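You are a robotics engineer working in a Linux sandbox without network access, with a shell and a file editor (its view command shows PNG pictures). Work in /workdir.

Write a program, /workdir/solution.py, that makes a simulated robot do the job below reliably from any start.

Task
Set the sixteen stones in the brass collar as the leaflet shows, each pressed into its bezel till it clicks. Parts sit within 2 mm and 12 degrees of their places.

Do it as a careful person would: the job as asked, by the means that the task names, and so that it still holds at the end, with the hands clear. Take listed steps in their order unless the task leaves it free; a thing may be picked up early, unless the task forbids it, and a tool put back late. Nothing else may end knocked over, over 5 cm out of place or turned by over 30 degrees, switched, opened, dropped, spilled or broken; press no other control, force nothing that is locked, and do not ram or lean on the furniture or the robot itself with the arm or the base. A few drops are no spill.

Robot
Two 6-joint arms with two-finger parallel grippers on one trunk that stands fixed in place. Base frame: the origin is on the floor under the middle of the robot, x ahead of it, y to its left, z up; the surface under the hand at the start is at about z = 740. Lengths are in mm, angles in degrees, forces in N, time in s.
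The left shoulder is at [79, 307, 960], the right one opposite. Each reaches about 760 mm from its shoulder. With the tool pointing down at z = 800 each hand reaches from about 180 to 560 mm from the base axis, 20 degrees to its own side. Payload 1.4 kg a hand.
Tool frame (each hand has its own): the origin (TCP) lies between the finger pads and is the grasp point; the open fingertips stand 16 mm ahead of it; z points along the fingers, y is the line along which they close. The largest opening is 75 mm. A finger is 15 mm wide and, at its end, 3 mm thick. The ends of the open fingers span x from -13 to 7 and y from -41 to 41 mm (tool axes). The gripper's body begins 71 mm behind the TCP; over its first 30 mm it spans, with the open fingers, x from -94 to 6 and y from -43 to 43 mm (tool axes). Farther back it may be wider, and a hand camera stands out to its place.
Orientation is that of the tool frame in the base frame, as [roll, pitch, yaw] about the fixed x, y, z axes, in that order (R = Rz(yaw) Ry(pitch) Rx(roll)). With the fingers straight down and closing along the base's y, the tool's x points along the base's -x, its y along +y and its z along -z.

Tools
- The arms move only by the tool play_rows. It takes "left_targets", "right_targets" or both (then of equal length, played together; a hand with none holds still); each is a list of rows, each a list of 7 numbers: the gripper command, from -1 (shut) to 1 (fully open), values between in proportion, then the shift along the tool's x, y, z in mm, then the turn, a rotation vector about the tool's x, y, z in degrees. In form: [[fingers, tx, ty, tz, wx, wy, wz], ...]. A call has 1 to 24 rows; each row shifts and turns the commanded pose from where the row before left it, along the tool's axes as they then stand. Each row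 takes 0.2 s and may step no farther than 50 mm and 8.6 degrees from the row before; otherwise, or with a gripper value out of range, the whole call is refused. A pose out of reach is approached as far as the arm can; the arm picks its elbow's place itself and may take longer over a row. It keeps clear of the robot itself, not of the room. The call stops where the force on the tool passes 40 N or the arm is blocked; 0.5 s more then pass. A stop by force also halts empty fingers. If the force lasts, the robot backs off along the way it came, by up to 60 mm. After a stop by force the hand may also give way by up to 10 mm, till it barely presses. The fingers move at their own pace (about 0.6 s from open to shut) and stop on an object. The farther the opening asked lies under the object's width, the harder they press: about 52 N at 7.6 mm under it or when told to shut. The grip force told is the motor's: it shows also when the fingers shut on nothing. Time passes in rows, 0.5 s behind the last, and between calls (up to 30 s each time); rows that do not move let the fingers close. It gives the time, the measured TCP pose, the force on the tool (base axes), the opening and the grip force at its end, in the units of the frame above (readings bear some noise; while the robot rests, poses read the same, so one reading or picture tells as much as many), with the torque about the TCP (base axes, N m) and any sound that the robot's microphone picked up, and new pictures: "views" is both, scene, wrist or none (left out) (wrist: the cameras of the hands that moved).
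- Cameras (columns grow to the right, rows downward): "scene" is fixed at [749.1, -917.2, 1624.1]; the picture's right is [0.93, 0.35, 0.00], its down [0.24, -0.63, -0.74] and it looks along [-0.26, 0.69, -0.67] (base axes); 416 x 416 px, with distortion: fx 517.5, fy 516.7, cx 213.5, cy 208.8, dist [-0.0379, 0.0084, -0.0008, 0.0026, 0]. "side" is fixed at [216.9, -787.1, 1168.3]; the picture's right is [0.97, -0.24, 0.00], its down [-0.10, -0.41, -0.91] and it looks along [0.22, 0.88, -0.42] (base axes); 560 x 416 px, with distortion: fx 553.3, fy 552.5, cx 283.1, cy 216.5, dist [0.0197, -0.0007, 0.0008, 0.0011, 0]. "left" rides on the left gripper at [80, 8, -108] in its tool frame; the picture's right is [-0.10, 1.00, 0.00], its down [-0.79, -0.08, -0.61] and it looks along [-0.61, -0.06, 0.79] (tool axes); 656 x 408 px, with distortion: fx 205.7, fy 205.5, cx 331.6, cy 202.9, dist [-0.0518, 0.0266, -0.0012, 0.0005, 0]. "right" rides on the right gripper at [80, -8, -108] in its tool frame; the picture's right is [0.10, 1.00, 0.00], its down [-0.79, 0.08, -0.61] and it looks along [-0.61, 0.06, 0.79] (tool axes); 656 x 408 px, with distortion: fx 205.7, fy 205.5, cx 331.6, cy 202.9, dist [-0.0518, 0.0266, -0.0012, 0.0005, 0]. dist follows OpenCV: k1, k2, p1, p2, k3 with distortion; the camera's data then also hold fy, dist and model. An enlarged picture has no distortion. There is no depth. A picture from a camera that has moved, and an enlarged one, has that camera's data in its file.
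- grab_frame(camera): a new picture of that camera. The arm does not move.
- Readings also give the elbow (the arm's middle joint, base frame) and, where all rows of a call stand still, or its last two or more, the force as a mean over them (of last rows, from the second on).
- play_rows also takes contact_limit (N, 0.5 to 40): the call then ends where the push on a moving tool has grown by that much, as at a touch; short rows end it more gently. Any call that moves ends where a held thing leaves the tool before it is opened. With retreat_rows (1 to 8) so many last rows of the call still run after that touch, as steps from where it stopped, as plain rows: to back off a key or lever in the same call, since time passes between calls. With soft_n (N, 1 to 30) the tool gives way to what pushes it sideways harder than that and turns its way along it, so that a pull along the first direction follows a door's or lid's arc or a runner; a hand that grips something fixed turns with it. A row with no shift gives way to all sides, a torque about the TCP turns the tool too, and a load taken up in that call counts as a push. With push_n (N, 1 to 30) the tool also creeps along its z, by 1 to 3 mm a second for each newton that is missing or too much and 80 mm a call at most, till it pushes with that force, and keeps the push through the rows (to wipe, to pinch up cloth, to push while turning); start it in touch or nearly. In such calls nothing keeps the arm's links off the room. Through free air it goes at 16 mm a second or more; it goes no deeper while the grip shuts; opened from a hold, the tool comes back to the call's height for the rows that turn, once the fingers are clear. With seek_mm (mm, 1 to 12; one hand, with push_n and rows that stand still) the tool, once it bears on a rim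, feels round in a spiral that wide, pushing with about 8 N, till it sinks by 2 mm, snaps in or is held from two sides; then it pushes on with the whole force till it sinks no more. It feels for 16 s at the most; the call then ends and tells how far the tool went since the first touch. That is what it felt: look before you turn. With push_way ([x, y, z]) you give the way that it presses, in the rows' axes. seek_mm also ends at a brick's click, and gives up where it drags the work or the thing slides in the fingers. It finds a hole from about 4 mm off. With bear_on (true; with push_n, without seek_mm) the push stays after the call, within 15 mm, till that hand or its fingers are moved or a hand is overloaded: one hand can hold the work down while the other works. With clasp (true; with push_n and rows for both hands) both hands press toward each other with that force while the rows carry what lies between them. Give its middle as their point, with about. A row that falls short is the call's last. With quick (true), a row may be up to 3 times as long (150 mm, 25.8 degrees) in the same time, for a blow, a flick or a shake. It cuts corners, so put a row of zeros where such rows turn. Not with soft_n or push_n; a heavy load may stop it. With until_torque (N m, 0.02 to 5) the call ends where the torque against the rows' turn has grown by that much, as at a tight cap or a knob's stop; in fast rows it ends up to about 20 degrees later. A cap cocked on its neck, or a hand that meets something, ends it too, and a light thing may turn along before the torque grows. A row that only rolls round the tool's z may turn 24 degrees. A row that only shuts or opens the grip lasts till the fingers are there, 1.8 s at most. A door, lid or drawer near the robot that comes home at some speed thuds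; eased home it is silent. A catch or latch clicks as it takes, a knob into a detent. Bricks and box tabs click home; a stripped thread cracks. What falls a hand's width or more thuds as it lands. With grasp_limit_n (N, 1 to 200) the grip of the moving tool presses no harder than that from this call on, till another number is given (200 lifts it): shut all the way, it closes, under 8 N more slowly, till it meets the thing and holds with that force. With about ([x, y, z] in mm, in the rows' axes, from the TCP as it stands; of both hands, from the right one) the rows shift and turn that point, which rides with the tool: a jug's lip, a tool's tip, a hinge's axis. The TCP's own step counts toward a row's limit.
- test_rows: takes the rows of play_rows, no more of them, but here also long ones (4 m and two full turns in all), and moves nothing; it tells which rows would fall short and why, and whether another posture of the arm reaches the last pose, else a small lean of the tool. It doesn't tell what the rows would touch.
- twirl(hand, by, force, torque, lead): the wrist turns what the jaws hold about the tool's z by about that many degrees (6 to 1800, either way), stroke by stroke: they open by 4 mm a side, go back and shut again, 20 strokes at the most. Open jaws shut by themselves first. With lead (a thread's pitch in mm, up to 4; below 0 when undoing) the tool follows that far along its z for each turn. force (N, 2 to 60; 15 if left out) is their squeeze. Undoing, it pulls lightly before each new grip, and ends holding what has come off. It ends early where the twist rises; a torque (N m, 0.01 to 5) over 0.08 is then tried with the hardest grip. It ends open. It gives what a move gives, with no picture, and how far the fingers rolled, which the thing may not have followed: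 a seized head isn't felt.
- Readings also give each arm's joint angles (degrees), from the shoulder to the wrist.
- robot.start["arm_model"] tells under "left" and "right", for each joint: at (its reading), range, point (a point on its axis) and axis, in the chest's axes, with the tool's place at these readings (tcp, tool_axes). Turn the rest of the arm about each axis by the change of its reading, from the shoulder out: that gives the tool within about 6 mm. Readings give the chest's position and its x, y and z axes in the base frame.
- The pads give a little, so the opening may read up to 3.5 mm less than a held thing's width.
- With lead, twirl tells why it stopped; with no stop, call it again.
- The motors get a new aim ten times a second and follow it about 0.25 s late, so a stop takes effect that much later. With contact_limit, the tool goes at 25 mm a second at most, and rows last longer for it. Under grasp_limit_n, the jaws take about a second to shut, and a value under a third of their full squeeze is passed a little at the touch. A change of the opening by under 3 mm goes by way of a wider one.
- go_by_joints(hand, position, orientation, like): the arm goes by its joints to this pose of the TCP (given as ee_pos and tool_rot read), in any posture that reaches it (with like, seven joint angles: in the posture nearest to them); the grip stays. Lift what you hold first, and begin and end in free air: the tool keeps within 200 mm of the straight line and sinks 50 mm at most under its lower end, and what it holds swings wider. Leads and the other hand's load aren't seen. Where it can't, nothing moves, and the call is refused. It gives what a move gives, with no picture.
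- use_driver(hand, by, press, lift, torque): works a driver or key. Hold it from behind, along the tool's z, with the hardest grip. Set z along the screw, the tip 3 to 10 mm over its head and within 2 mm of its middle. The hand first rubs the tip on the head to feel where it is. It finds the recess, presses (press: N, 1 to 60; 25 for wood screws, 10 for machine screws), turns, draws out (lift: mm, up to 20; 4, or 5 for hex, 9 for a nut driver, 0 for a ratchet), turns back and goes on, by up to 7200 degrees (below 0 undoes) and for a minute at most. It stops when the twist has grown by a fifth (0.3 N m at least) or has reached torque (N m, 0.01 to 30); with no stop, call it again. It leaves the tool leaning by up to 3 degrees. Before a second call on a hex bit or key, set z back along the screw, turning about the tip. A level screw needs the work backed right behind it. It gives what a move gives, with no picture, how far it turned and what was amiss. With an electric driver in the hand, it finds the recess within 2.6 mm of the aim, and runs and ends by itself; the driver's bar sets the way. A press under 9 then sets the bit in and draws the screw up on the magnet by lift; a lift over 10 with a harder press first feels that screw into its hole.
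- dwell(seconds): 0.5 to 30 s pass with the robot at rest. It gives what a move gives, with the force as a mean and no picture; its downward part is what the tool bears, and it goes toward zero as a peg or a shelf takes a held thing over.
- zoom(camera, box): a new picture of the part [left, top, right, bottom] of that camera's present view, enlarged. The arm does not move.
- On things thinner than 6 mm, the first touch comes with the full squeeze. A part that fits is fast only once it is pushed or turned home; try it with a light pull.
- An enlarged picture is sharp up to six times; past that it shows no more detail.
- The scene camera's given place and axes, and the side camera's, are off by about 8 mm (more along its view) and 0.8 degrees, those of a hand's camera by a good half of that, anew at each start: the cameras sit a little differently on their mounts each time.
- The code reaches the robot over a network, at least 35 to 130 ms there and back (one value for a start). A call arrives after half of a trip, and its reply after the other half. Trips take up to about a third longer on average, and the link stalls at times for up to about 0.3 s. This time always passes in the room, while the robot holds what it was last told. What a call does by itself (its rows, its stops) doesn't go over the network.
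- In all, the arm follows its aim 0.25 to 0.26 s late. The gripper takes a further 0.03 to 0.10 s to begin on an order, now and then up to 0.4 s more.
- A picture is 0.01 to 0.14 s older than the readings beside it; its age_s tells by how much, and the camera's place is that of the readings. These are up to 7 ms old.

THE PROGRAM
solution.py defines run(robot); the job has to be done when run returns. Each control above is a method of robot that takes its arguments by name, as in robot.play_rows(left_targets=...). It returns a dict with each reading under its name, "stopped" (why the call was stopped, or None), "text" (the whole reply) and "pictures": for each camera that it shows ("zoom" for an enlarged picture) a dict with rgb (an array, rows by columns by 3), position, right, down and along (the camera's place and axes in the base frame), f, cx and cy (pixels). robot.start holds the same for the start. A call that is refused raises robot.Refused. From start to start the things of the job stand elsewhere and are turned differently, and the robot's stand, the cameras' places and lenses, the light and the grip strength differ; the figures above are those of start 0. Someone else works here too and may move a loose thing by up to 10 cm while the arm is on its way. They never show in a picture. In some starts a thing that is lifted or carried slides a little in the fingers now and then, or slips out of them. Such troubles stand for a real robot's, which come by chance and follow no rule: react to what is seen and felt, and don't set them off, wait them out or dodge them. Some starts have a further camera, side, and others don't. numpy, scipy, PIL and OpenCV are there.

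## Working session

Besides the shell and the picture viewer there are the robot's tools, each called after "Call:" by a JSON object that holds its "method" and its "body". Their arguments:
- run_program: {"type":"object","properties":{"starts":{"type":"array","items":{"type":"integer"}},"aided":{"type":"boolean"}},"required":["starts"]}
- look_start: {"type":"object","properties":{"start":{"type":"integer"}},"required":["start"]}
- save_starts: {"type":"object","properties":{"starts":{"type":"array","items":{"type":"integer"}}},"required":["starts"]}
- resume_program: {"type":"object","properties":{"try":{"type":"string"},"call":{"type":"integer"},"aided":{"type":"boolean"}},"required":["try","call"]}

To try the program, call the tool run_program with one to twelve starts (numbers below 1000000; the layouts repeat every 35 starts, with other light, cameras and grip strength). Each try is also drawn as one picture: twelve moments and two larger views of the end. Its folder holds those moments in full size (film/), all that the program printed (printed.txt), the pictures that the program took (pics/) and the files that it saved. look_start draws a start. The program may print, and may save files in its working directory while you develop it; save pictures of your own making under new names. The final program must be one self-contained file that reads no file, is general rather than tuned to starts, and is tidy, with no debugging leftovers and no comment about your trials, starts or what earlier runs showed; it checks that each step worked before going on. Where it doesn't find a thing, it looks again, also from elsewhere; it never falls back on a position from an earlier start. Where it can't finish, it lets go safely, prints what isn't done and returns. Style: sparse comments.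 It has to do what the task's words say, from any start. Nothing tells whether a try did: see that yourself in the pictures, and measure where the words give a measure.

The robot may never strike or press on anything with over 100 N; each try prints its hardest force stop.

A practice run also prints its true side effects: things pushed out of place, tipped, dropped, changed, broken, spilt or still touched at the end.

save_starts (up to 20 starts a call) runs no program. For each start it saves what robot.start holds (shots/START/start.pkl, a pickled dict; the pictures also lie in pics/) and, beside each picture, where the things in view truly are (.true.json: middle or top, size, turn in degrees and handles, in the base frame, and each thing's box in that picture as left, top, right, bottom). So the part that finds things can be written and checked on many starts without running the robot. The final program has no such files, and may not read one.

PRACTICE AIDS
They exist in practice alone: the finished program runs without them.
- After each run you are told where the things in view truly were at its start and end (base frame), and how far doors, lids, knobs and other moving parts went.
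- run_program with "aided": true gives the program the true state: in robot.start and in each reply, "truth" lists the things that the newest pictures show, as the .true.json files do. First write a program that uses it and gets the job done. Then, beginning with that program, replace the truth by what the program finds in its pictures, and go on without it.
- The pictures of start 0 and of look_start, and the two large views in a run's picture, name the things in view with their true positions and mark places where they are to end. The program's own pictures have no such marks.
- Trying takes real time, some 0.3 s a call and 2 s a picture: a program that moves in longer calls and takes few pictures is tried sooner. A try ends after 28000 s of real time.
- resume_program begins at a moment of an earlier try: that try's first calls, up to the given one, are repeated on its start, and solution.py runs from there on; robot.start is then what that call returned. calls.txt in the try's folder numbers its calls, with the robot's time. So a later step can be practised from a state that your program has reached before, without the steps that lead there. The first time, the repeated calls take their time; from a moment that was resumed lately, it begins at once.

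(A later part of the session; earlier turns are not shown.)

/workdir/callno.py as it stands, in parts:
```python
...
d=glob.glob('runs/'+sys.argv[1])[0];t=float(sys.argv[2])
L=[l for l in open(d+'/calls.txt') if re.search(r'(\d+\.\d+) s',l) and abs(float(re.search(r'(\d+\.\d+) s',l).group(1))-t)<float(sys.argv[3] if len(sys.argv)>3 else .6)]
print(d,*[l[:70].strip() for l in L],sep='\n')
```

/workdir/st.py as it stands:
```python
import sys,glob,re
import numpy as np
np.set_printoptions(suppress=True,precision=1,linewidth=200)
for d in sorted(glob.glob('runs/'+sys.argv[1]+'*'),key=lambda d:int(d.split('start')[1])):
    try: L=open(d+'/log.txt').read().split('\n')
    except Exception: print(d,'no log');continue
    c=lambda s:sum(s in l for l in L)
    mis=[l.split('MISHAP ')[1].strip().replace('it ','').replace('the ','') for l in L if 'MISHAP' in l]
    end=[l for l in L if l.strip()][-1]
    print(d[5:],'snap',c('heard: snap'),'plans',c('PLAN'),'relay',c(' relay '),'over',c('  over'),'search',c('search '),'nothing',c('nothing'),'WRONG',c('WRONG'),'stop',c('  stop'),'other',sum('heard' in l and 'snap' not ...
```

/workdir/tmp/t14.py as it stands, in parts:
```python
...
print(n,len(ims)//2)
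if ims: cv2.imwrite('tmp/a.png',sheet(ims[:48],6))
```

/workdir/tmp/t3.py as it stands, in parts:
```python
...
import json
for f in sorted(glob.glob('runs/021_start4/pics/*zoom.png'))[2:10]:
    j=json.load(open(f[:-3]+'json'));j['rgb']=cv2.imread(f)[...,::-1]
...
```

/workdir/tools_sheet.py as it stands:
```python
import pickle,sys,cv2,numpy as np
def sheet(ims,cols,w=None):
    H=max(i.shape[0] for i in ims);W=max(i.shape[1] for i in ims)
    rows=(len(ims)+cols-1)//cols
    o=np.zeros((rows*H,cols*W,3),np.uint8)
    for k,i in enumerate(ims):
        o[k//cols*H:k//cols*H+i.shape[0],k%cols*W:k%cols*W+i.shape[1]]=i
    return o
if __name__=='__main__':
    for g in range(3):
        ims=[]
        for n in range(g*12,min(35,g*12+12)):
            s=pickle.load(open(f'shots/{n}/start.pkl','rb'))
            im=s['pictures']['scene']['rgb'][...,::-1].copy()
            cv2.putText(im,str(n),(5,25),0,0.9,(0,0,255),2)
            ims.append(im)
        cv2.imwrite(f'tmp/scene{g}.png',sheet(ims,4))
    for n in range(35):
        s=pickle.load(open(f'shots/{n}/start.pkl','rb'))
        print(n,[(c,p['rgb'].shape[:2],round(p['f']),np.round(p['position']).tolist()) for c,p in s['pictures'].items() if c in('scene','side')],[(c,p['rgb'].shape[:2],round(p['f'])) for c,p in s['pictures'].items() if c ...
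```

Call:
{"method": "run_program", "body": {"starts": [0,2,3,4,5,7,8,11,13,24,26,29], "aided": true}}

```text
start 0: the program ran to its end; ended at 2747 s after 1421 calls; force stops 0; side effects: none; picture: runs/027_start0/film.png
truly, at the start (base frame, mm): small round red stone middle [421.0, 13.0, 758.0], turned 63.0 degrees; square blue stone middle [355.0, -68.0, 746.0], turned 75.0 degrees; small round white stone middle [605.0, 203.0, 758.0], turned -115.0 degrees; large round red stone middle [349.0, 38.0, 746.0], turned -17.0 degrees; square blue stone middle [427.0, -249.0, 758.0], turned -64.0 degrees; small round red stone middle [427.0, 63.0, 758.0], turned 106.0 degrees; small round teal stone middle [445.0, 162.0, 758.0], turned -143.0 degrees; oval orange stone middle [374.0, 309.0, 746.0], turned -115.0 degrees; large round teal stone middle [368.0, -202.0, 746.0], turned 43.0 degrees; oval blue stone middle [641.0, -264.0, 758.0], turned 10.0 degrees; teardrop teal stone middle [492.0, 286.0, 758.0], turned -89.0 degrees; oval blue stone middle [466.0, -343.0, 746.0], turned -30.0 degrees; large round teal stone middle [540.0, 307.0, 746.0], turned -95.0 degrees; oval orange stone middle [600.0, -200.0, 758.0], turned 159.0 degrees; small round teal stone middle [523.0, -342.0, 746.0], turned -74.0 degrees; brass collar middle [550.0, 5.0, 754.0], turned -90.0 degrees
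truly, at the end (base frame, mm): small round red stone middle [421.0, 13.0, 758.0], turned 63.0 degrees; square blue stone middle [355.0, -68.0, 746.0], turned 75.0 degrees; small round white stone middle [516.0, 39.0, 760.0], turned -118.0 degrees; large round red stone middle [508.0, 5.0, 760.0], turned -65.0 degrees; small round white stone middle [517.0, -29.0, 761.0], turned -90.0 degrees; square blue stone middle [427.0, -249.0, 758.0], turned -64.0 degrees; small round red stone middle [427.0, 63.0, 758.0], turned 106.0 degrees; small round teal stone middle [445.0, 162.0, 758.0], turned -143.0 degrees; oval orange stone middle [374.0, 309.0, 746.0], turned -115.0 degrees; large round teal stone middle [368.0, -202.0, 746.0], turned 43.0 degrees; oval blue stone middle [479.0, -29.0, 760.0], turned 89.0 degrees; teardrop teal stone middle [470.0, 5.0, 760.0], turned -90.0 degrees; oval blue stone middle [479.0, 39.0, 760.0], turned -88.0 degrees; large round teal stone middle [540.0, 307.0, 746.0], turned -95.0 degrees; oval orange stone middle [600.0, -200.0, 758.0], turned 159.0 degrees; small round teal stone middle [523.0, -342.0, 746.0], turned -74.0 degrees

start 2: the program ran to its end; ended at 1459 s after 810 calls; force stops 0; side effects: none; picture: runs/027_start2/film.png
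truly, at the start (base frame, mm): small round red stone middle [374.0, -67.0, 746.0], turned 148.0 degrees; square blue stone middle [468.0, -174.0, 758.0], turned 125.0 degrees; small round white stone middle [433.0, 325.0, 746.0], turned -13.0 degrees; large round red stone middle [487.0, -248.0, 758.0], turned 177.0 degrees; small round white stone middle [600.0, 185.0, 758.0], turned -11.0 degrees; square blue stone middle [336.0, -157.0, 746.0], turned -58.0 degrees; small round red stone middle [298.0, -37.0, 746.0], turned 102.0 degrees; small round teal stone middle [290.0, 239.0, 746.0], turned 154.0 degrees; oval orange stone middle [378.0, 24.0, 746.0], turned -26.0 degrees; large round teal stone middle [439.0, -268.0, 758.0], turned 82.0 degrees; oval blue stone middle [529.0, -185.0, 758.0], turned 108.0 degrees; teardrop teal stone middle [451.0, 268.0, 758.0], turned -18.0 degrees; oval blue stone middle [424.0, -139.0, 758.0], turned -137.0 degrees; large round teal stone middle [634.0, 275.0, 758.0], turned 8.0 degrees; oval orange stone middle [315.0, 35.0, 746.0], turned 57.0 degrees; small round teal stone middle [311.0, -100.0, 746.0], turned -122.0 degrees
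truly, at the end (base frame, mm): small round red stone middle [568.0, 81.0, 760.0], turned 146.0 degrees; square blue stone middle [537.0, -55.0, 760.0], turned -177.0 degrees; small round white stone middle [515.0, 39.0, 760.0], turned -37.0 degrees; large round red stone middle [507.0, 5.0, 760.0], turned 177.0 degrees; small round white stone middle [515.0, -28.0, 760.0], turned -7.0 degrees; square blue stone middle [537.0, 66.0, 760.0], turned -1.0 degrees; small round red stone middle [568.0, -70.0, 760.0], turned 90.0 degrees; small round teal stone middle [550.0, -100.0, 760.0], turned 102.0 degrees; oval orange stone middle [519.0, 95.0, 760.0], turned 90.0 degrees; large round teal stone middle [494.0, -60.0, 760.0], turned 110.0 degrees; oval blue stone middle [479.0, -29.0, 760.0], turned 91.0 degrees; teardrop teal stone middle [469.0, 5.0, 760.0], turned -89.0 degrees; oval blue stone middle [479.0, 40.0, 760.0], turned -90.0 degrees; large round teal stone middle [494.0, 71.0, 760.0], turned -20.0 degrees; oval orange stone middle [519.0, -85.0, 760.0], turned -90.0 degrees; small round teal stone middle [550.0, 111.0, 760.0], turned -108.0 degrees

start 3: the program ran to its end; ended at 867 s after 466 calls; force stops 0; side effects: none; picture: runs/027_start3/film.png
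truly, at the start (base frame, mm): small round red stone middle [612.0, 330.0, 758.0], turned -123.0 degrees; square blue stone middle [587.0, -311.0, 746.0], turned 71.0 degrees; small round white stone middle [313.0, 159.0, 746.0], turned 74.0 degrees; large round red stone middle [403.0, -226.0, 746.0], turned 142.0 degrees; small round white stone middle [427.0, 163.0, 758.0], turned 31.0 degrees; square blue stone middle [340.0, -89.0, 746.0], turned 103.0 degrees; small round red stone middle [544.0, 352.0, 747.0], turned 0.0 degrees; small round teal stone middle [401.0, 242.0, 746.0], turned 55.0 degrees; oval orange stone middle [322.0, 266.0, 746.0], turned 180.0 degrees; large round teal stone middle [367.0, 72.0, 746.0], turned 24.0 degrees; oval blue stone middle [409.0, -65.0, 747.0], turned 110.0 degrees; teardrop teal stone middle [560.0, 252.0, 758.0], turned -170.0 degrees; oval blue stone middle [544.0, -98.0, 758.0], turned 143.0 degrees; large round teal stone middle [474.0, 294.0, 758.0], turned 165.0 degrees; oval orange stone middle [444.0, -181.0, 758.0], turned -23.0 degrees; small round teal stone middle [644.0, -126.0, 758.0], turned 40.0 degrees
truly, at the end (base frame, mm): small round red stone middle [612.0, 330.0, 758.0], turned -123.0 degrees; square blue stone middle [587.0, -311.0, 746.0], turned 71.0 degrees; small round white stone middle [313.0, 159.0, 746.0], turned 74.0 degrees; large round red stone middle [508.0, 55.0, 760.0], turned 122.0 degrees; small round white stone middle [427.0, 163.0, 758.0], turned 31.0 degrees; square blue stone middle [340.0, -89.0, 746.0], turned 103.0 degrees; small round red stone middle [544.0, 352.0, 747.0], turned 0.0 degrees; small round teal stone middle [401.0, 242.0, 746.0], turned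 55.0 degrees; oval orange stone middle [322.0, 266.0, 746.0], turned 180.0 degrees; large round teal stone middle [367.0, 72.0, 746.0], turned 24.0 degrees; oval blue stone middle [409.0, -65.0, 747.0], turned -70.0 degrees; teardrop teal stone middle [470.0, 55.0, 760.0], turned -90.0 degrees; oval blue stone middle [480.0, 89.0, 760.0], turned 91.0 degrees; large round teal stone middle [474.0, 294.0, 758.0], turned 165.0 degrees; oval orange stone middle [444.0, -181.0, 758.0], turned -23.0 degrees; small round teal stone middle [644.0, -126.0, 758.0], turned 40.0 degrees

start 4: the program ran to its end; ended at 1373 s after 786 calls; force stops 0; side effects: none; picture: runs/027_start4/film.png
truly, at the start (base frame, mm): small round red stone middle [429.0, 55.0, 746.0], turned 104.0 degrees; square blue stone middle [508.0, -277.0, 746.0], turned -112.0 degrees; small round white stone middle [615.0, 343.0, 758.0], turned -72.0 degrees; large round red stone middle [431.0, -168.0, 746.0], turned 179.0 degrees; small round white stone middle [713.0, 365.0, 746.0], turned 90.0 degrees; square blue stone middle [505.0, -237.0, 747.0], turned 13.0 degrees; small round red stone middle [507.0, 92.0, 746.0], turned 137.0 degrees; small round teal stone middle [732.0, 220.0, 758.0], turned -143.0 degrees; oval orange stone middle [537.0, 196.0, 758.0], turned -177.0 degrees; large round teal stone middle [527.0, -136.0, 758.0], turned 55.0 degrees; oval blue stone middle [572.0, -213.0, 758.0], turned 178.0 degrees; teardrop teal stone middle [408.0, 122.0, 746.0], turned 95.0 degrees; oval blue stone middle [362.0, -36.0, 746.0], turned 16.0 degrees; large round teal stone middle [536.0, 364.0, 746.0], turned -152.0 degrees; oval orange stone middle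 [505.0, 142.0, 746.0], turned -172.0 degrees; small round teal stone middle [625.0, -315.0, 746.0], turned 20.0 degrees
truly, at the end (base frame, mm): small round red stone middle [429.0, 55.0, 746.0], turned 104.0 degrees; square blue stone middle [508.0, -277.0, 746.0], turned -112.0 degrees; small round white stone middle [615.0, 343.0, 758.0], turned -72.0 degrees; large round red stone middle [608.0, 55.0, 760.0], turned -134.0 degrees; small round white stone middle [713.0, 365.0, 746.0], turned 90.0 degrees; square blue stone middle [505.0, -237.0, 747.0], turned 13.0 degrees; small round red stone middle [507.0, 92.0, 746.0], turned 137.0 degrees; small round teal stone middle [732.0, 220.0, 758.0], turned -144.0 degrees; oval orange stone middle [537.0, 196.0, 758.0], turned -177.0 degrees; large round teal stone middle [527.0, -136.0, 758.0], turned 55.0 degrees; oval blue stone middle [579.0, 21.0, 760.0], turned -89.0 degrees; teardrop teal stone middle [570.0, 55.0, 760.0], turned -89.0 degrees; oval blue stone middle [579.0, 89.0, 760.0], turned 91.0 degrees; large round teal stone middle [536.0, 364.0, 746.0], turned -152.0 degrees; oval orange stone middle [505.0, 142.0, 746.0], turned -172.0 degrees; small round teal stone middle [625.0, -315.0, 746.0], turned 20.0 degrees

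start 5: the program ran to its end; ended at 1548 s after 938 calls; force stops 0; side effects: none; picture: runs/027_start5/film.png
truly, at the start (base frame, mm): small round red stone middle [628.0, 156.0, 758.0], turned 94.0 degrees; square blue stone middle [595.0, -388.0, 746.0], turned 120.0 degrees; small round white stone middle [512.0, 261.0, 746.0], turned -99.0 degrees; large round red stone middle [489.0, -391.0, 746.0], turned -57.0 degrees; small round white stone middle [309.0, 156.0, 746.0], turned -141.0 degrees; square blue stone middle [616.0, -311.0, 758.0], turned 120.0 degrees; small round red stone middle [487.0, 204.0, 758.0], turned 63.0 degrees; small round teal stone middle [405.0, 153.0, 746.0], turned 124.0 degrees; oval orange stone middle [591.0, 120.0, 758.0], turned 28.0 degrees; large round teal stone middle [354.0, -208.0, 746.0], turned -141.0 degrees; oval blue stone middle [648.0, -283.0, 758.0], turned 11.0 degrees; teardrop teal stone middle [607.0, 231.0, 758.0], turned -81.0 degrees; oval blue stone middle [333.0, -361.0, 746.0], turned 154.0 degrees; large round teal stone middle [440.0, 242.0, 758.0], turned -64.0 degrees; oval orange stone middle [471.0, -330.0, 758.0], turned 152.0 degrees; small round teal stone middle [563.0, -322.0, 758.0], turned -100.0 degrees
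truly, at the end (base frame, mm): small round red stone middle [569.0, -120.0, 760.0], turned -175.0 degrees; square blue stone middle [538.0, 16.0, 760.0], turned -178.0 degrees; small round white stone middle [516.0, -79.0, 760.0], turned -27.0 degrees; large round red stone middle [508.0, -45.0, 760.0], turned -41.0 degrees; small round white stone middle [516.0, -11.0, 760.0], turned -97.0 degrees; square blue stone middle [538.0, -106.0, 760.0], turned 175.0 degrees; small round red stone middle [569.0, 30.0, 760.0], turned 38.0 degrees; small round teal stone middle [551.0, 60.0, 760.0], turned 89.0 degrees; oval orange stone middle [520.0, 45.0, 760.0], turned 88.0 degrees; large round teal stone middle [495.0, 20.0, 760.0], turned 178.0 degrees; oval blue stone middle [480.0, -79.0, 760.0], turned 92.0 degrees; teardrop teal stone middle [470.0, -45.0, 760.0], turned -91.0 degrees; oval blue stone middle [480.0, -11.0, 760.0], turned 90.0 degrees; large round teal stone middle [495.0, -110.0, 760.0], turned -92.0 degrees; oval orange stone middle [520.0, -135.0, 760.0], turned -90.0 degrees; small round teal stone middle [551.0, -151.0, 760.0], turned -58.0 degrees

start 7: the program ran to its end; ended at 1577 s after 1038 calls; force stops 0; side effects: none; picture: runs/027_start7/film.png
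truly, at the start (base frame, mm): small round red stone middle [653.0, 230.0, 758.0], turned -90.0 degrees; square blue stone middle [401.0, -21.0, 746.0], turned -43.0 degrees; small round white stone middle [411.0, 405.0, 746.0], turned -85.0 degrees; large round red stone middle [578.0, -104.0, 758.0], turned 25.0 degrees; small round white stone middle [401.0, 147.0, 746.0], turned 136.0 degrees; square blue stone middle [538.0, -96.0, 758.0], turned -141.0 degrees; small round red stone middle [565.0, 267.0, 758.0], turned 108.0 degrees; small round teal stone middle [589.0, 384.0, 746.0], turned 161.0 degrees; oval orange stone middle [649.0, 267.0, 758.0], turned -125.0 degrees; large round teal stone middle [488.0, -247.0, 746.0], turned -29.0 degrees; oval blue stone middle [426.0, -234.0, 758.0], turned 116.0 degrees; teardrop teal stone middle [611.0, 345.0, 758.0], turned 68.0 degrees; oval blue stone middle [488.0, -112.0, 758.0], turned -54.0 degrees; large round teal stone middle [471.0, 289.0, 758.0], turned -164.0 degrees; oval orange stone middle [602.0, 226.0, 758.0], turned 144.0 degrees; small round teal stone middle [428.0, 51.0, 758.0], turned 100.0 degrees
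truly, at the end (base frame, mm): small round red stone middle [569.0, -20.0, 760.0], turned -123.0 degrees; square blue stone middle [538.0, 116.0, 760.0], turned -91.0 degrees; small round white stone middle [516.0, 21.0, 760.0], turned -83.0 degrees; large round red stone middle [508.0, 55.0, 760.0], turned 7.0 degrees; small round white stone middle [516.0, 89.0, 760.0], turned 139.0 degrees; square blue stone middle [538.0, -6.0, 760.0], turned -91.0 degrees; small round red stone middle [569.0, 130.0, 760.0], turned 47.0 degrees; small round teal stone middle [551.0, -51.0, 760.0], turned 116.0 degrees; oval orange stone middle [520.0, -35.0, 760.0], turned -89.0 degrees; large round teal stone middle [496.0, -10.0, 760.0], turned 92.0 degrees; oval blue stone middle [480.0, 21.0, 760.0], turned 92.0 degrees; teardrop teal stone middle [470.0, 55.0, 760.0], turned -91.0 degrees; oval blue stone middle [480.0, 89.0, 760.0], turned -91.0 degrees; large round teal stone middle [496.0, 120.0, 760.0], turned 132.0 degrees; oval orange stone middle [520.0, 145.0, 760.0], turned 88.0 degrees; small round teal stone middle [551.0, 160.0, 760.0], turned 81.0 degrees

start 8: the program ran to its end; ended at 1447 s after 894 calls; force stops 0; side effects: none; picture: runs/027_start8/film.png
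truly, at the start (base frame, mm): small round red stone middle [543.0, 444.0, 746.0], turned -131.0 degrees; square blue stone middle [385.0, 204.0, 746.0], turned -98.0 degrees; small round white stone middle [344.0, 362.0, 746.0], turned -164.0 degrees; large round red stone middle [461.0, -118.0, 758.0], turned -127.0 degrees; small round white stone middle [412.0, 407.0, 746.0], turned 139.0 degrees; square blue stone middle [298.0, -99.0, 746.0], turned -167.0 degrees; small round red stone middle [578.0, 246.0, 758.0], turned 56.0 degrees; small round teal stone middle [640.0, 363.0, 758.0], turned 121.0 degrees; oval orange stone middle [380.0, 252.0, 746.0], turned -176.0 degrees; large round teal stone middle [408.0, -169.0, 746.0], turned 100.0 degrees; oval blue stone middle [388.0, 10.0, 746.0], turned -143.0 degrees; teardrop teal stone middle [478.0, 414.0, 746.0], turned -2.0 degrees; oval blue stone middle [609.0, -234.0, 746.0], turned -99.0 degrees; large round teal stone middle [312.0, 143.0, 746.0], turned 68.0 degrees; oval orange stone middle [486.0, -193.0, 751.0], turned -11.0 degrees; small round teal stone middle [546.0, -203.0, 746.0], turned 13.0 degrees
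truly, at the end (base frame, mm): small round red stone middle [569.0, 30.0, 760.0], turned 143.0 degrees; square blue stone middle [538.0, 166.0, 760.0], turned 177.0 degrees; small round white stone middle [516.0, 139.0, 760.0], turned 156.0 degrees; large round red stone middle [508.0, 105.0, 760.0], turned -83.0 degrees; small round white stone middle [516.0, 71.0, 760.0], turned 33.0 degrees; square blue stone middle [538.0, 45.0, 760.0], turned -180.0 degrees; small round red stone middle [569.0, 181.0, 760.0], turned -4.0 degrees; small round teal stone middle [551.0, 211.0, 760.0], turned 70.0 degrees; oval orange stone middle [520.0, 195.0, 760.0], turned 90.0 degrees; large round teal stone middle [495.0, 40.0, 760.0], turned 120.0 degrees; oval blue stone middle [479.0, 139.0, 760.0], turned -89.0 degrees; teardrop teal stone middle [470.0, 105.0, 760.0], turned -89.0 degrees; oval blue stone middle [479.0, 71.0, 760.0], turned -90.0 degrees; large round teal stone middle [495.0, 170.0, 760.0], turned -34.0 degrees; oval orange stone middle [520.0, 15.0, 760.0], turned -92.0 degrees; small round teal stone middle [551.0, 0.0, 760.0], turned -35.0 degrees

start 11: the program ran to its end; ended at 1754 s after 948 calls; force stops 0; side effects: collar stone is still touched; picture: runs/027_start11/film.png
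truly, at the start (base frame, mm): small round red stone middle [556.0, 250.0, 758.0], turned -32.0 degrees; square blue stone middle [472.0, -211.0, 758.0], turned 167.0 degrees; small round white stone middle [511.0, 335.0, 758.0], turned 74.0 degrees; large round red stone middle [421.0, 107.0, 758.0], turned 19.0 degrees; small round white stone middle [570.0, 368.0, 747.0], turned 25.0 degrees; square blue stone middle [449.0, -121.0, 758.0], turned -122.0 degrees; small round red stone middle [521.0, 437.0, 746.0], turned -59.0 degrees; small round teal stone middle [452.0, 267.0, 758.0], turned -26.0 degrees; oval orange stone middle [600.0, 234.0, 758.0], turned 31.0 degrees; large round teal stone middle [400.0, -5.0, 746.0], turned 175.0 degrees; oval blue stone middle [324.0, -139.0, 746.0], turned -16.0 degrees; teardrop teal stone middle [365.0, 73.0, 746.0], turned -158.0 degrees; oval blue stone middle [574.0, -209.0, 758.0], turned 85.0 degrees; large round teal stone middle [607.0, 302.0, 758.0], turned 35.0 degrees; oval orange stone middle [624.0, -111.0, 758.0], turned -53.0 degrees; small round teal stone middle [275.0, -63.0, 746.0], turned 168.0 degrees
truly, at the end (base frame, mm): small round red stone middle [556.0, 250.0, 758.0], turned -32.0 degrees; square blue stone middle [472.0, -211.0, 758.0], turned 167.0 degrees; small round white stone middle [516.0, 89.0, 760.0], turned 54.0 degrees; large round red stone middle [508.0, 55.0, 760.0], turned 43.0 degrees; small round white stone middle [246.0, 479.0, 872.0], turned 134.0 degrees; square blue stone middle [449.0, -121.0, 758.0], turned -122.0 degrees; small round red stone middle [521.0, 437.0, 746.0], turned -59.0 degrees; small round teal stone middle [452.0, 267.0, 758.0], turned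 -26.0 degrees; oval orange stone middle [600.0, 234.0, 758.0], turned 31.0 degrees; large round teal stone middle [400.0, -5.0, 746.0], turned 175.0 degrees; oval blue stone middle [479.0, 89.0, 760.0], turned 89.0 degrees; teardrop teal stone middle [470.0, 55.0, 760.0], turned -90.0 degrees; oval blue stone middle [479.0, 21.0, 760.0], turned 91.0 degrees; large round teal stone middle [607.0, 302.0, 758.0], turned 35.0 degrees; oval orange stone middle [624.0, -111.0, 758.0], turned -53.0 degrees; small round teal stone middle [275.0, -63.0, 746.0], turned 168.0 degrees

start 13: the program ran to its end; ended at 929 s after 509 calls; force stops 0; side effects: none; picture: runs/027_start13/film.png
truly, at the start (base frame, mm): small round red stone middle [401.0, 115.0, 746.0], turned 93.0 degrees; square blue stone middle [396.0, 55.0, 746.0], turned 90.0 degrees; small round white stone middle [500.0, 362.0, 746.0], turned 178.0 degrees; large round red stone middle [351.0, 82.0, 746.0], turned -48.0 degrees; small round white stone middle [588.0, 313.0, 746.0], turned 13.0 degrees; square blue stone middle [642.0, -193.0, 758.0], turned -104.0 degrees; small round red stone middle [292.0, 212.0, 746.0], turned 26.0 degrees; small round teal stone middle [388.0, 294.0, 746.0], turned 99.0 degrees; oval orange stone middle [592.0, 165.0, 758.0], turned -113.0 degrees; large round teal stone middle [421.0, -61.0, 758.0], turned -135.0 degrees; oval blue stone middle [373.0, -255.0, 746.0], turned 57.0 degrees; teardrop teal stone middle [634.0, 277.0, 758.0], turned 133.0 degrees; oval blue stone middle [582.0, -242.0, 758.0], turned -68.0 degrees; large round teal stone middle [430.0, 274.0, 758.0], turned 77.0 degrees; oval orange stone middle [599.0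, -178.0, 758.0], turned 7.0 degrees; small round teal stone middle [389.0, -272.0, 747.0], turned -98.0 degrees
truly, at the end (base frame, mm): small round red stone middle [401.0, 115.0, 746.0], turned 93.0 degrees; square blue stone middle [396.0, 55.0, 746.0], turned 90.0 degrees; small round white stone middle [516.0, 39.0, 760.0], turned 159.0 degrees; large round red stone middle [508.0, 5.0, 760.0], turned -6.0 degrees; small round white stone middle [588.0, 313.0, 746.0], turned 13.0 degrees; square blue stone middle [642.0, -193.0, 758.0], turned -104.0 degrees; small round red stone middle [292.0, 212.0, 746.0], turned 26.0 degrees; small round teal stone middle [388.0, 294.0, 746.0], turned 99.0 degrees; oval orange stone middle [592.0, 165.0, 758.0], turned -113.0 degrees; large round teal stone middle [421.0, -61.0, 758.0], turned -135.0 degrees; oval blue stone middle [479.0, -29.0, 760.0], turned 90.0 degrees; teardrop teal stone middle [470.0, 5.0, 760.0], turned -89.0 degrees; oval blue stone middle [479.0, 39.0, 760.0], turned -92.0 degrees; large round teal stone middle [430.0, 274.0, 758.0], turned 77.0 degrees; oval orange stone middle [599.0, -178.0, 758.0], turned 7.0 degrees; small round teal stone middle [389.0, -272.0, 747.0], turned -98.0 degrees

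start 24: the program ran to its end; ended at 1063 s after 574 calls; force stops 0; side effects: none; picture: runs/027_start24/film.png
truly, at the start (base frame, mm): small round red stone middle [368.0, -87.0, 746.0], turned 24.0 degrees; square blue stone middle [381.0, -129.0, 746.0], turned 58.0 degrees; small round white stone middle [689.0, 93.0, 758.0], turned -113.0 degrees; large round red stone middle [422.0, -368.0, 746.0], turned -94.0 degrees; small round white stone middle [361.0, 93.0, 746.0], turned -32.0 degrees; square blue stone middle [631.0, -318.0, 758.0], turned -159.0 degrees; small round red stone middle [451.0, -72.0, 746.0], turned 126.0 degrees; small round teal stone middle [652.0, 300.0, 746.0], turned 17.0 degrees; oval orange stone middle [457.0, 3.0, 747.0], turned 128.0 degrees; large round teal stone middle [554.0, -354.0, 746.0], turned 60.0 degrees; oval blue stone middle [313.0, -245.0, 746.0], turned 177.0 degrees; teardrop teal stone middle [299.0, 4.0, 746.0], turned -74.0 degrees; oval blue stone middle [442.0, 62.0, 747.0], turned -12.0 degrees; large round teal stone middle [637.0, 182.0, 758.0], turned -179.0 degrees; oval orange stone middle [665.0, -202.0, 758.0], turned 22.0 degrees; small round teal stone middle [670.0, -250.0, 758.0], turned 46.0 degrees
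truly, at the end (base frame, mm): small round red stone middle [368.0, -87.0, 746.0], turned 24.0 degrees; square blue stone middle [381.0, -129.0, 746.0], turned 58.0 degrees; small round white stone middle [689.0, 93.0, 758.0], turned -113.0 degrees; large round red stone middle [558.0, -45.0, 760.0], turned -84.0 degrees; small round white stone middle [361.0, 93.0, 746.0], turned -32.0 degrees; square blue stone middle [631.0, -318.0, 758.0], turned -159.0 degrees; small round red stone middle [451.0, -72.0, 746.0], turned 126.0 degrees; small round teal stone middle [652.0, 300.0, 746.0], turned 17.0 degrees; oval orange stone middle [457.0, 3.0, 747.0], turned 128.0 degrees; large round teal stone middle [554.0, -354.0, 746.0], turned 60.0 degrees; oval blue stone middle [529.0, -11.0, 760.0], turned 91.0 degrees; teardrop teal stone middle [520.0, -45.0, 760.0], turned -92.0 degrees; oval blue stone middle [342.0, 14.0, 746.0], turned -121.0 degrees; large round teal stone middle [637.0, 182.0, 758.0], turned -179.0 degrees; oval orange stone middle [665.0, -202.0, 758.0], turned 22.0 degrees; small round teal stone middle [670.0, -250.0, 758.0], turned 46.0 degrees

start 26: the program ran to its end; ended at 1468 s after 987 calls; force stops 0; side effects: none; picture: runs/027_start26/film.png
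truly, at the start (base frame, mm): small round red stone middle [431.0, 244.0, 758.0], turned -47.0 degrees; square blue stone middle [596.0, -171.0, 758.0], turned -96.0 degrees; small round white stone middle [422.0, 7.0, 758.0], turned -45.0 degrees; large round red stone middle [404.0, -38.0, 746.0], turned -93.0 degrees; small round white stone middle [573.0, 323.0, 758.0], turned 93.0 degrees; square blue stone middle [536.0, -224.0, 758.0], turned -3.0 degrees; small round red stone middle [535.0, -120.0, 758.0], turned -2.0 degrees; small round teal stone middle [456.0, 390.0, 746.0], turned -171.0 degrees; oval orange stone middle [632.0, 363.0, 746.0], turned -124.0 degrees; large round teal stone middle [586.0, -214.0, 758.0], turned 159.0 degrees; oval blue stone middle [352.0, 4.0, 746.0], turned 140.0 degrees; teardrop teal stone middle [395.0, 103.0, 746.0], turned -9.0 degrees; oval blue stone middle [503.0, -181.0, 758.0], turned 28.0 degrees; large round teal stone middle [538.0, 365.0, 746.0], turned -67.0 degrees; oval orange stone middle [524.0, -295.0, 746.0], turned 36.0 degrees; small round teal stone middle [616.0, -124.0, 758.0], turned 22.0 degrees
truly, at the end (base frame, mm): small round red stone middle [569.0, 130.0, 760.0], turned -86.0 degrees; square blue stone middle [537.0, -6.0, 760.0], turned -91.0 degrees; small round white stone middle [515.0, 21.0, 760.0], turned -70.0 degrees; large round red stone middle [508.0, 55.0, 760.0], turned -93.0 degrees; small round white stone middle [516.0, 88.0, 760.0], turned 79.0 degrees; square blue stone middle [538.0, 115.0, 760.0], turned 87.0 degrees; small round red stone middle [568.0, -21.0, 760.0], turned 32.0 degrees; small round teal stone middle [551.0, 160.0, 760.0], turned 139.0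 degrees; oval orange stone middle [520.0, 144.0, 760.0], turned -90.0 degrees; large round teal stone middle [494.0, -10.0, 760.0], turned 179.0 degrees; oval blue stone middle [480.0, 89.0, 760.0], turned -91.0 degrees; teardrop teal stone middle [470.0, 55.0, 760.0], turned -91.0 degrees; oval blue stone middle [479.0, 21.0, 760.0], turned 91.0 degrees; large round teal stone middle [496.0, 120.0, 760.0], turned -169.0 degrees; oval orange stone middle [519.0, -35.0, 760.0], turned 91.0 degrees; small round teal stone middle [550.0, -51.0, 760.0], turned 55.0 degrees

start 29: the program ran to its end; ended at 1569 s after 925 calls; force stops 0; side effects: none; picture: runs/027_start29/film.png
truly, at the start (base frame, mm): small round red stone middle [423.0, 294.0, 758.0], turned -72.0 degrees; square blue stone middle [617.0, -212.0, 758.0], turned -107.0 degrees; small round white stone middle [370.0, 332.0, 746.0], turned 31.0 degrees; large round red stone middle [299.0, -125.0, 746.0], turned -51.0 degrees; small round white stone middle [593.0, 274.0, 758.0], turned 168.0 degrees; square blue stone middle [658.0, -122.0, 758.0], turned 116.0 degrees; small round red stone middle [403.0, 188.0, 746.0], turned -163.0 degrees; small round teal stone middle [418.0, 401.0, 746.0], turned 88.0 degrees; oval orange stone middle [621.0, 226.0, 758.0], turned -64.0 degrees; large round teal stone middle [406.0, 5.0, 750.0], turned -88.0 degrees; oval blue stone middle [540.0, -292.0, 746.0], turned -162.0 degrees; teardrop teal stone middle [413.0, 80.0, 753.0], turned -114.0 degrees; oval blue stone middle [571.0, -192.0, 758.0], turned -22.0 degrees; large round teal stone middle [354.0, 173.0, 746.0], turned 135.0 degrees; oval orange stone middle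 [402.0, -139.0, 746.0], turned 77.0 degrees; small round teal stone middle [616.0, -137.0, 758.0], turned 166.0 degrees
truly, at the end (base frame, mm): small round red stone middle [569.0, -20.0, 760.0], turned -165.0 degrees; square blue stone middle [538.0, 116.0, 760.0], turned -90.0 degrees; small round white stone middle [516.0, 21.0, 760.0], turned 43.0 degrees; large round red stone middle [508.0, 55.0, 760.0], turned 24.0 degrees; small round white stone middle [516.0, 89.0, 760.0], turned 154.0 degrees; square blue stone middle [538.0, -5.0, 760.0], turned 179.0 degrees; small round red stone middle [569.0, 131.0, 760.0], turned 171.0 degrees; small round teal stone middle [551.0, 161.0, 760.0], turned 20.0 degrees; oval orange stone middle [520.0, -35.0, 760.0], turned -86.0 degrees; large round teal stone middle [495.0, -10.0, 760.0], turned 67.0 degrees; oval blue stone middle [480.0, 21.0, 760.0], turned -91.0 degrees; teardrop teal stone middle [470.0, 55.0, 760.0], turned -89.0 degrees; oval blue stone middle [479.0, 89.0, 760.0], turned -90.0 degrees; large round teal stone middle [495.0, 120.0, 760.0], turned -151.0 degrees; oval orange stone middle [520.0, 145.0, 760.0], turned 90.0 degrees; small round teal stone middle [551.0, -50.0, 760.0], turned -162.0 degrees
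```

```bash
cd /workdir && python st.py 027 | cut -c1-330; stat -c '%y' runs/027_start0/log.txt runs/027_start2/log.txt
```

```text
027_start0 snap 5 plans 9 relay 3 over 17 search 18 nothing 76 WRONG 4 stop 0 other 0 | dev.Trouble: no hand can get at a small white stone at -26 degrees ['is gone #77', 'has missed its bezel #88', 'is gone #101', 'is gone #153']
027_start2 snap 16 plans 21 relay 4 over 43 search 1 nothing 0 WRONG 2 stop 0 other 0 | DONE 1458.9  ['has missed its bezel #53', 'lies otherwise #56', 'is not between fingers #60', 'lies otherwise #65']
027_start3 snap 3 plans 18 relay 14 over 11 search 1 nothing 0 WRONG 0 stop 0 other 0 | dev.Trouble: the oval blue stone at -18 degrees will not go in ['fingers are in way of something #52', 'fingers are in way of something #68', 'is gone #70', 'is gone #72', 'is gone #74', 'is gone #76', 'is gone #78', 'is gone #80', 'is gone #
027_start4 snap 4 plans 20 relay 13 over 25 search 9 nothing 8 WRONG 1 stop 0 other 0 | dev.Trouble: the small white stone at 26 degrees will not go in ['is gone #108', 'is gone #117', 'is gone #135', 'is gone #143', 'is gone #152', 'is gone #161', 'is gone #163', 'is gone #165', 'is gone #167', 'is gone #169', 'is gone #171', '
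027_start5 snap 16 plans 23 relay 4 over 54 search 2 nothing 1 WRONG 0 stop 0 other 0 | DONE 1547.5  ['is gone #73', 'is gone #104', 'lies otherwise #175', 'is gone #198']
027_start7 snap 16 plans 21 relay 3 over 62 search 3 nothing 1 WRONG 0 stop 0 other 0 | DONE 1576.9  ['is gone #143', 'lies otherwise #182']
027_start8 snap 16 plans 19 relay 1 over 56 search 3 nothing 1 WRONG 0 stop 0 other 0 | DONE 1446.8  ['is gone #141']
027_start11 snap 5 plans 7 relay 2 over 12 search 9 nothing 43 WRONG 0 stop 0 other 0 | dev.Trouble: no hand can get at a small white stone at -26 degrees ['fingers are in way of something #78']
027_start13 snap 5 plans 20 relay 15 over 13 search 1 nothing 0 WRONG 0 stop 0 other 0 | dev.Trouble: the small white stone at -26 degrees will not go in ['is gone #81', 'is gone #83', 'is gone #85', 'is gone #87', 'is gone #89', 'is gone #91', 'is gone #93', 'is gone #95', 'is gone #97', 'is gone #99', 'is gone #101', 'is gone 
027_start24 snap 3 plans 18 relay 14 over 19 search 1 nothing 0 WRONG 0 stop 0 other 0 | dev.Trouble: the oval blue stone at -18 degrees will not go in ['is gone #89', 'is gone #92', 'is gone #95', 'is gone #98', 'is gone #101', 'is gone #104', 'is gone #107', 'is gone #110', 'is gone #113', 'is gone #116', 'is gone #119', 'is g
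027_start26 snap 16 plans 18 relay 2 over 63 search 1 nothing 0 WRONG 1 stop 0 other 0 | DONE 1468.0  
027_start29 snap 16 plans 26 relay 6 over 43 search 3 nothing 1 WRONG 0 stop 0 other 0 | DONE 1569.0  ['fingers are in way of something #36', 'fingers are in way of something #42', 'is gone #102', 'is gone #177', 'lies otherwise #180', 'fingers are in way of something #197']
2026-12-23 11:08:35.155616958 +0000
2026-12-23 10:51:49.103662138 +0000
```

```bash
cd /workdir && cat > lg.sh <<'E'
#!/bin/bash
# lg.sh run pattern before after
grep -v -e '^SAVE' runs/$1/log.txt | sed 's/ stone at / /; s/ degrees//; s/creep.*//; s/  */ /g' | grep -m1 -B$3 -A$4 -e "$2" | cut -c1-${5:-150}
E
chmod +x lg.sh; for a in "0 missed 8 12" "3 #52 8 3" "3 #68 6 5" "4 #108 10 4" "13 #81 2 4" "24 #89 14 4"; do set -- $a; echo "== $1"; ./lg.sh 027_start$1 $2 $3 $4; done
```

```text
== 0
 over [-0.5 -0.2 -0.3] [5.5 5.1] [337. 2.4] 
 err [-1.5 0.7 -1.9] 0.0 fix [0.5 0.6 2. ] [-0.3 -0.1 0.1] 
 over [-0.4 -0.2 -0.2] [5.5 4.9] [337. 2.7] 
 err [-0.3 -0.4 -1.3] -0.0 fix [0.6 0.8 2. ] [-0.3 -0.1 0.1] 
 drop small white [-69. -33. 18.] t0 | d [-1.3 2. 3.3] yaw 0.0 
 lies small white [-70. -33. 9.] t0 [24] | d [-1.5 1.6 -0.5] yaw 0.0 WRONG small round white stone 24 
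 press [ 0.4 -1.8 1.1] [ 1.8 -0.9 8.1] 
 lies in [1.2 0.1 0. ] 0.267 
MISHAP it has missed its bezel #88
nothing white [-67.3 -33. 12.1] 5 #93
search 0 {'white'} t 717.8 
nothing white [-73. -91.5 6. ] 0 #93
nothing white [-95.6 -69.1 6. ] 0 #93
nothing white [-68.4 -35.7 11.6] 5 #98
search 1 {'white'} t 779.9 
nothing white [-69.8 -93.1 6. ] 0 #98
found small white [-63. -43. 9.] t159 3 0.56 | d [ 6.2 -7.9 -0.5] yaw 0.0 WRONG small round white stone 19 #101
PLAN small white -26 right relay [-63. -43. 9.] (29, 57)->(-240, -36) held [-1.8 -0. -2.9] gap 31 cost 17.7 tilt 159->108 t 810.3 #101
MISHAP it is gone #101
nothing white [-68.5 -35.6 11.3] 5 #106
search 0 {'white'} t 784.6 
== 3
 lies large red [-79. -0. 9.] t0 [0] | d [-1. 0.8 -0.1] yaw -0.0 
 heard: snap 
 press [-2.3 -0.3 -0.9] [-3. -3.7 7.7] 
PLAN oval blue 18 right direct [ -44. -155. 6.] (52, 30)->(0, 30) held [-4.7 0. -4.2] gap 30 cost 2.2 tilt 0->0 t 428.3 #51
 hover [ 0.6 -1. 0.5] -0.1 0.073 
 touch [-0. 2. -1.] [-6.1 -2.3 3. ] 
 touch [-2.1 -0.8 -0.3] [3.5 1.7 2.7] 
 touch [-0.7 2.2 -0.4] [3.5 1.5 3.2] 
MISHAP the fingers are in the way of something #52
found oval blue [ -44. -155. 7.] t0 2 0.97 | d [-2.2 -1.4 1. ] yaw -0.6 #54
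PLAN oval blue 18 right direct [ -44. -155. 6.] (52, 30)->(0, 30) held [-4.7 0. -4.2] gap 30 cost 4.7 tilt 0->0 t 470.0 #54
 hover [ 0.5 -0.5 0.5] -0.4 0.08 
== 3
 press [-1.1 -1.3 -1.3] [0. 1.5 8.2] 
PLAN oval blue -18 left relay [-180. -122. -5.] (-158, -36)->(-75, 53) held [-4.5 0. -3.2] gap 30 cost 6.2 tilt 90->1 t 549.6 #67
 hover [ 0.1 -0.2 2.7] -1.2 0.087 
 touch [0.9 0.7 7.1] [ 0.3 -4. 3.6] 
 touch [-0.5 1.3 6.2] [-2.8 1.8 4.3] 
 touch [ 0.1 -1.1 5.5] [-1.1 0.2 4.8] 
MISHAP the fingers are in the way of something #68
found oval blue [-180. -119. -2.] t88 2 0.88 | d [-2.6 2.1 3.3] yaw 88.6 #70
PLAN oval blue -18 right relay [-180. -119. -5.] (18, 49)->(-90, -36) held [-7.1 -0. -2.8] gap 30 cost 6.4 tilt 89->4 t 608.3 #70
MISHAP it is gone #70
found oval blue [-179. -123. -3.] t90 2 0.72 | d [-2.4 -2.3 1.8] yaw 88.9 #72
PLAN oval blue -18 right relay [-179. -123. -5.] (19, 53)->(-90, -36) held [-7.1 -0. -2.2] gap 30 cost 6.1 tilt 91->2 t 634.9 #72
== 4
 err [ 0.7 -0.5 0.9] -0.1 fix [-0.7 -0. 2.6] [-0.3 0.1 0. ] 
 steer left [-0.4 0.3 0. ] 
 over [-0.5 0.2 -0.3] [4.1 5.6] [282. 2.9] 
 err [ 0.1 1. -0.4] 0.5 fix [-0.5 0.2 2.5] [-0.2 0.1 0. ] 
 over [-0.4 0.4 -0.3] [5.5 5.6] [281. 2.6] 
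 err [0.4 0.1 1. ] -0.1 fix [-0.6 0.1 2. ] [-0.3 0.1 0.1] 
 drop oval blue [-108. -35. 16.] t0 | d [-2. 1.2 3. ] yaw 3.2 
 lies oval blue [-108. -35. 9.] t0 [0] | d [-1.6 1.3 0.5] yaw -0.9 
 heard: snap 
 press [-1.1 0.7 0.1] [ 1.1 -1.6 8.4] 
PLAN small white 26 left direct [-68. 305. -6.] (71, 30)->(-15, 30) held [-3. 0. -5.2] gap 23 cost 5.1 tilt 0->0 t 785.5 #108
MISHAP it is gone #108
nothing white [-70.9 291.1 6. ] 4 #112
search 0 {'white'} t 814.7 
found small white [-72. 293. 7.] t177 5 0.79 | d [-1.1 6.3 1.1] yaw 0.0 WRONG small round white stone 0 #117
== 13
 heard: snap 
 press [-0.7 -0.3 -0.2] [ 2.6 -0.6 8. ] 
PLAN small white -26 left relay [ 0. 313. -6.] (-12, 53)->(-90, -36) held [-4.8 0. -3.6] gap 23 cost 13.4 tilt 180->91 t 671.9 #81
MISHAP it is gone #81
found small white [ 0. 313. -5.] t179 2 1.2 | d [-1.6 5.7 1.3] yaw -0.0 #83
PLAN small white -26 left relay [ 0. 313. -6.] (-15, 53)->(-90, -36) held [-4.8 0. -3.6] gap 23 cost 13.4 tilt 180->91 t 689.2 #83
MISHAP it is gone #83
== 24
 steer left [-0.6 -0.1 0.2] 
 over [-0.2 -0.2 -0.1] [4.7 6.6] [341. 2.1] 
 err [-0.9 0.2 1.9] 0.1 fix [-0.9 0.6 2.1] [0.2 0. 0.1] 
 steer left [-0.5 0.1 0. ] 
 over [-0.3 -0.2 -0.2] [4.8 6.9] [337. 2.1] 
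 err [ 0.6 -0.2 0.9] -0.7 fix [-0.8 0.1 2. ] [ 0.2 -0. 0. ] 
 drop oval blue [-108. 35. 16.] t0 | d [-0.4 1.1 2.1] yaw 0.7 
 lies oval blue [-108. 35. 10.] t0 [0] | d [-1.8 1.9 0.5] yaw 0.0 
 heard: snap 
 press [-0.7 -0.1 0.4] [2.1 1.1 8.8] 
PLAN oval blue -18 left relay [-196. 107. -5.] (-2, -8)->(-120, 30) held [-10.4 0. -7.2] gap 38 cost 13.8 tilt 120->82 t 633.0 #85
 hover [-2.2 1.3 0.9] -3.7 0.127 
 touch [ 0.3 -0.4 1. ] [-8.2 5.2 4.2] 
 shut 20.5 21.6 moved [ 1. -0.1 0.6] 0.0 under 0.6 ray -0.88 [4.6 5.7] 
found oval blue [-297. 60. -4.] t176 2 0.76 | d [-2.8 2.3 1.7] yaw -0.6 #89
PLAN oval blue -18 right relay [-297. 60. -6.] (58, 53)->(-240, -36) held [-4.9 0. -3.8] gap 38 cost 13.7 tilt 177->88 t 676.6 #89
MISHAP it is gone #89
found oval blue [-297. 59. -4.] t178 3 0.47 | d [-3.3 1.2 2.5] yaw -0.8 #92
PLAN oval blue -18 left relay [-297. 59. -6.] (-32, 53)->(-120, -36) held [-3.7 0. -5.3] gap 30 cost 13.7 tilt 178->91 t 712.7 #92
```

```bash
cd /workdir && ./lg.sh 027_start11 '#78' 6 14; ./lg.sh 027_start2 missed 6 22 | grep -v -e over -e err; grep -h -B3 'lies otherwise' runs/027_start{5,7,29}/log.txt | cut -c1-140 | grep -e hover -e PLAN; grep -B1 -h 'is gone' runs/027_start{5,7,8,29}/log.txt | grep PLAN | cut -c1-130
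```

```text
 steer left [-0.2 0.6 -2.2] 
 touch [ 0. -0.5 28. ] [-5. 10.6 26.5] 
 steer left [-0.4 0.8 -2.2] 
 touch [-0.1 -0.6 27.7] [-5.8 10. 28.4] 
 steer left [-1.1 1.1 -1.9] 
 touch [-0.2 -0.7 27.8] [-3.7 9.1 28.7] 
MISHAP the fingers are in the way of something #78
nothing white [-239.5 55.2 -4.5] 0 #78
search 0 {'white'} t 742.9 
nothing white [-273.3 27.5 -6. ] 0 #78
search 1 {'white'} t 762.1 
nothing white [-233.4 31.4 -6. ] 0 #78
search 2 {'white'} t 786.1 
nothing white [-152.4 181.5 6. ] 0 #78
nothing white [-234.4 141.7 -6. ] 0 #78
nothing white [-292.3 255. -6. ] 0 #78
search 3 {'white'} t 858.1 
nothing white [-44.9 310. -6. ] 0 #78
nothing white [-313.7 337.8 -6. ] 0 #78
nothing white [-34.1 108.2 6. ] 0 #78
nothing white [-16.5 77.1 6. ] 0 #78
 shut 13.7 14.0 moved [ 0.3 -0.9 1.4] 0.0 under -2.8 ray -0.52 [3.9 6.4] 
 drop oval blue [-107. 35. 18.] t0 | d [1.6 2.1 0.3] yaw -2.4 WRONG oval blue stone 28 
 lies oval blue [-107. 35. 9.] t0 [38] | d [-2.3 0.1 -1.2] yaw 14.1 WRONG oval blue stone 38 
 press [-7.6 -4.8 -8. ] [-1.4 -0.4 6. ] 
MISHAP it has missed its bezel #53
found oval blue [-107. 40. 12.] t39 2 0.38 | d [-2. 2.5 1.9] yaw -0.0 #55
PLAN oval blue 18 left relay [-107. 40. 12.] (-98, 2)->(-90, 43) held [-5.1 0. -4.8] gap 38 cost 4.4 tilt 40->1 t 522.5 #55
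MISHAP it lies otherwise #56
found oval blue [-104. 42. 14.] t36 3 0.71 | d [0.9 5.3 3.7] yaw -3.5 #59
PLAN oval blue 18 right relay [-104. 42. 14.] (77, 37)->(90, 2) held [-4.4 0. -7.2] gap 38 cost 3.0 tilt 36->1 t 548.0 #59
 touch [-2.4 1.8 -1.8] [1.6 0.3 2. ] 
 touch [-0.8 0.5 -1.8] [-2.7 -2. 2.2] 
 gap 25.8 21.53471486249724 
MISHAP it is not between the fingers #60
found oval blue [-110. 34. 12.] t21 4 0.6 | d [-1.3 0.4 2.9] yaw 1.6 #64
PLAN oval blue 18 left relay [-110. 34. 12.] (-86, 30)->(-90, 49) held [-4.4 0.1 -2.5] gap 38 cost 5.5 tilt 22->3 t 606.5 #64
MISHAP it lies otherwise #65
found oval blue [-106. 39. 18.] t13 3 0.47 | d [2.7 5.4 8.7] yaw 13.3 #68
PLAN oval blue 18 left relay [-106. 39. 18.] (15, 2)->(0, 2) held [-6.2 -0.3 -7.1] gap 31 cost 3.2 tilt 14->14 t 643.9 #68
 touch [-2.8 1.9 -5.4] [-3.7 2.6 -0.7] 
 touch [-0.4 0.5 -5.8] [-8.6 6.2 0.5] 
 touch [ 0.4 -0.7 -3.2] [-0.9 0.7 0.1] 
 shut 12.7 15.2 moved [-1.3 0.6 -1.1] -356.4 under -1.9 ray -0.78 [4.9 5.4] 
PLAN oval orange stone at -54 degrees right direct [-117. -287.    6.] (61, 2)->(0, 2) held [-6.2  0.  -5.8] gap 30 cost 1.3 tilt 0->0 t 126
  hover [-0.3 -2.3 -6.8] 13.4 0.228 
PLAN oval orange stone at -54 degrees left relay [ 61. 215.   6.] (-34, 43)->(0, 43) held [-4.1  0.  -4.4] gap 30 cost 1.7 tilt 0->0 t 1281.
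  hover [ 8.9 -7.7 -5. ] -10.1 0.209 
PLAN oval orange stone at -54 degrees left direct [ 33. 176.   6.] (26, 30)->(0, 30) held [-8.2  0.  -2.2] gap 30 cost 4.6 tilt 0->0 t 1362.
  hover [ 24.2   7.2 -20.7] 32.0 0.209 
PLAN small white stone at 26 degrees left direct [-279.  205.   -6.] (-59, 22)->(-15, 22) held [-4.1 -0.  -4.8] gap 31 cost 1.2 ti
PLAN large teal stone at -36 degrees left direct [-150.  300.   -6.] (-90, 30)->(-30, 30) held [-8.2 -0.  -2.2] gap 36 cost 4.3 ti
PLAN small red stone at -78 degrees left relay [ 40. 202.   6.] (-17, 43)->(-45, 43) held [-4.1  0.  -4.4] gap 31 cost 0.8 tilt 0-
PLAN square blue stone at -52 degrees right direct [ -50. -154.    6.] (-6, 30)->(45, 30) held [-4.7  0.  -4.2] gap 35 cost 2.8 ti
PLAN small teal stone at 72 degrees left direct [ 54. 256.   6.] (27, 30)->(-45, 30) held [-4.7 -0.  -4.2] gap 31 cost 2.0 tilt 0-
PLAN large teal stone at 36 degrees left direct [-234.  119.   -6.] (-3, 2)->(-30, 2) held [-6.2 -0.  -5.8] gap 36 cost 0.7 tilt 0
PLAN oval orange stone at -54 degrees left direct [ 33. 174.   6.] (25, 30)->(0, 30) held [-8.2 -0.  -2.2] gap 30 cost 4.6 tilt 0-
```

```bash
cd /workdir && cat > pic.py <<'E'
import sys,re,glob,cv2,json
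from tools_sheet import sheet
# pic.py cols scale run:time[:k] ...   zooms at or after the given sim time
ims=[]
for a in sys.argv[3:]:
    run,t,*k=a.split(':');d=glob.glob('runs/'+run)[0]
    Z=[float(l.split()[1]) for l in open(d+'/calls.txt') if l.split()[-1]=='zoom']
    F=sorted(glob.glob(d+'/pics/*zoom.png'),key=lambda f:int(f.split('/')[-1].split('_')[0]));Z=Z[-len(F):]
    i=next(i for i,z in enumerate(Z) if z>float(t)+.3)
    for j in range(int(k[0]) if k else 1):
        im=cv2.imread(F[i+j]);im=cv2.resize(im,None,fx=float(sys.argv[2]),fy=float(sys.argv[2]),interpolation=cv2.INTER_AREA);cv2.putText(im,f'{run} {Z[i+j]}',(3,14),0,.5,(0,255,0),1);ims.append(im)
cv2.imwrite('tmp/a.png',sheet(ims,int(sys.argv[1])))
E
python pic.py 3 0.6 027_start3:608.3 027_start4:785.5 027_start13:671.9 027_start24:676.6 027_start24:712.7 027_start0:810.3
```

```text
(no output)
```

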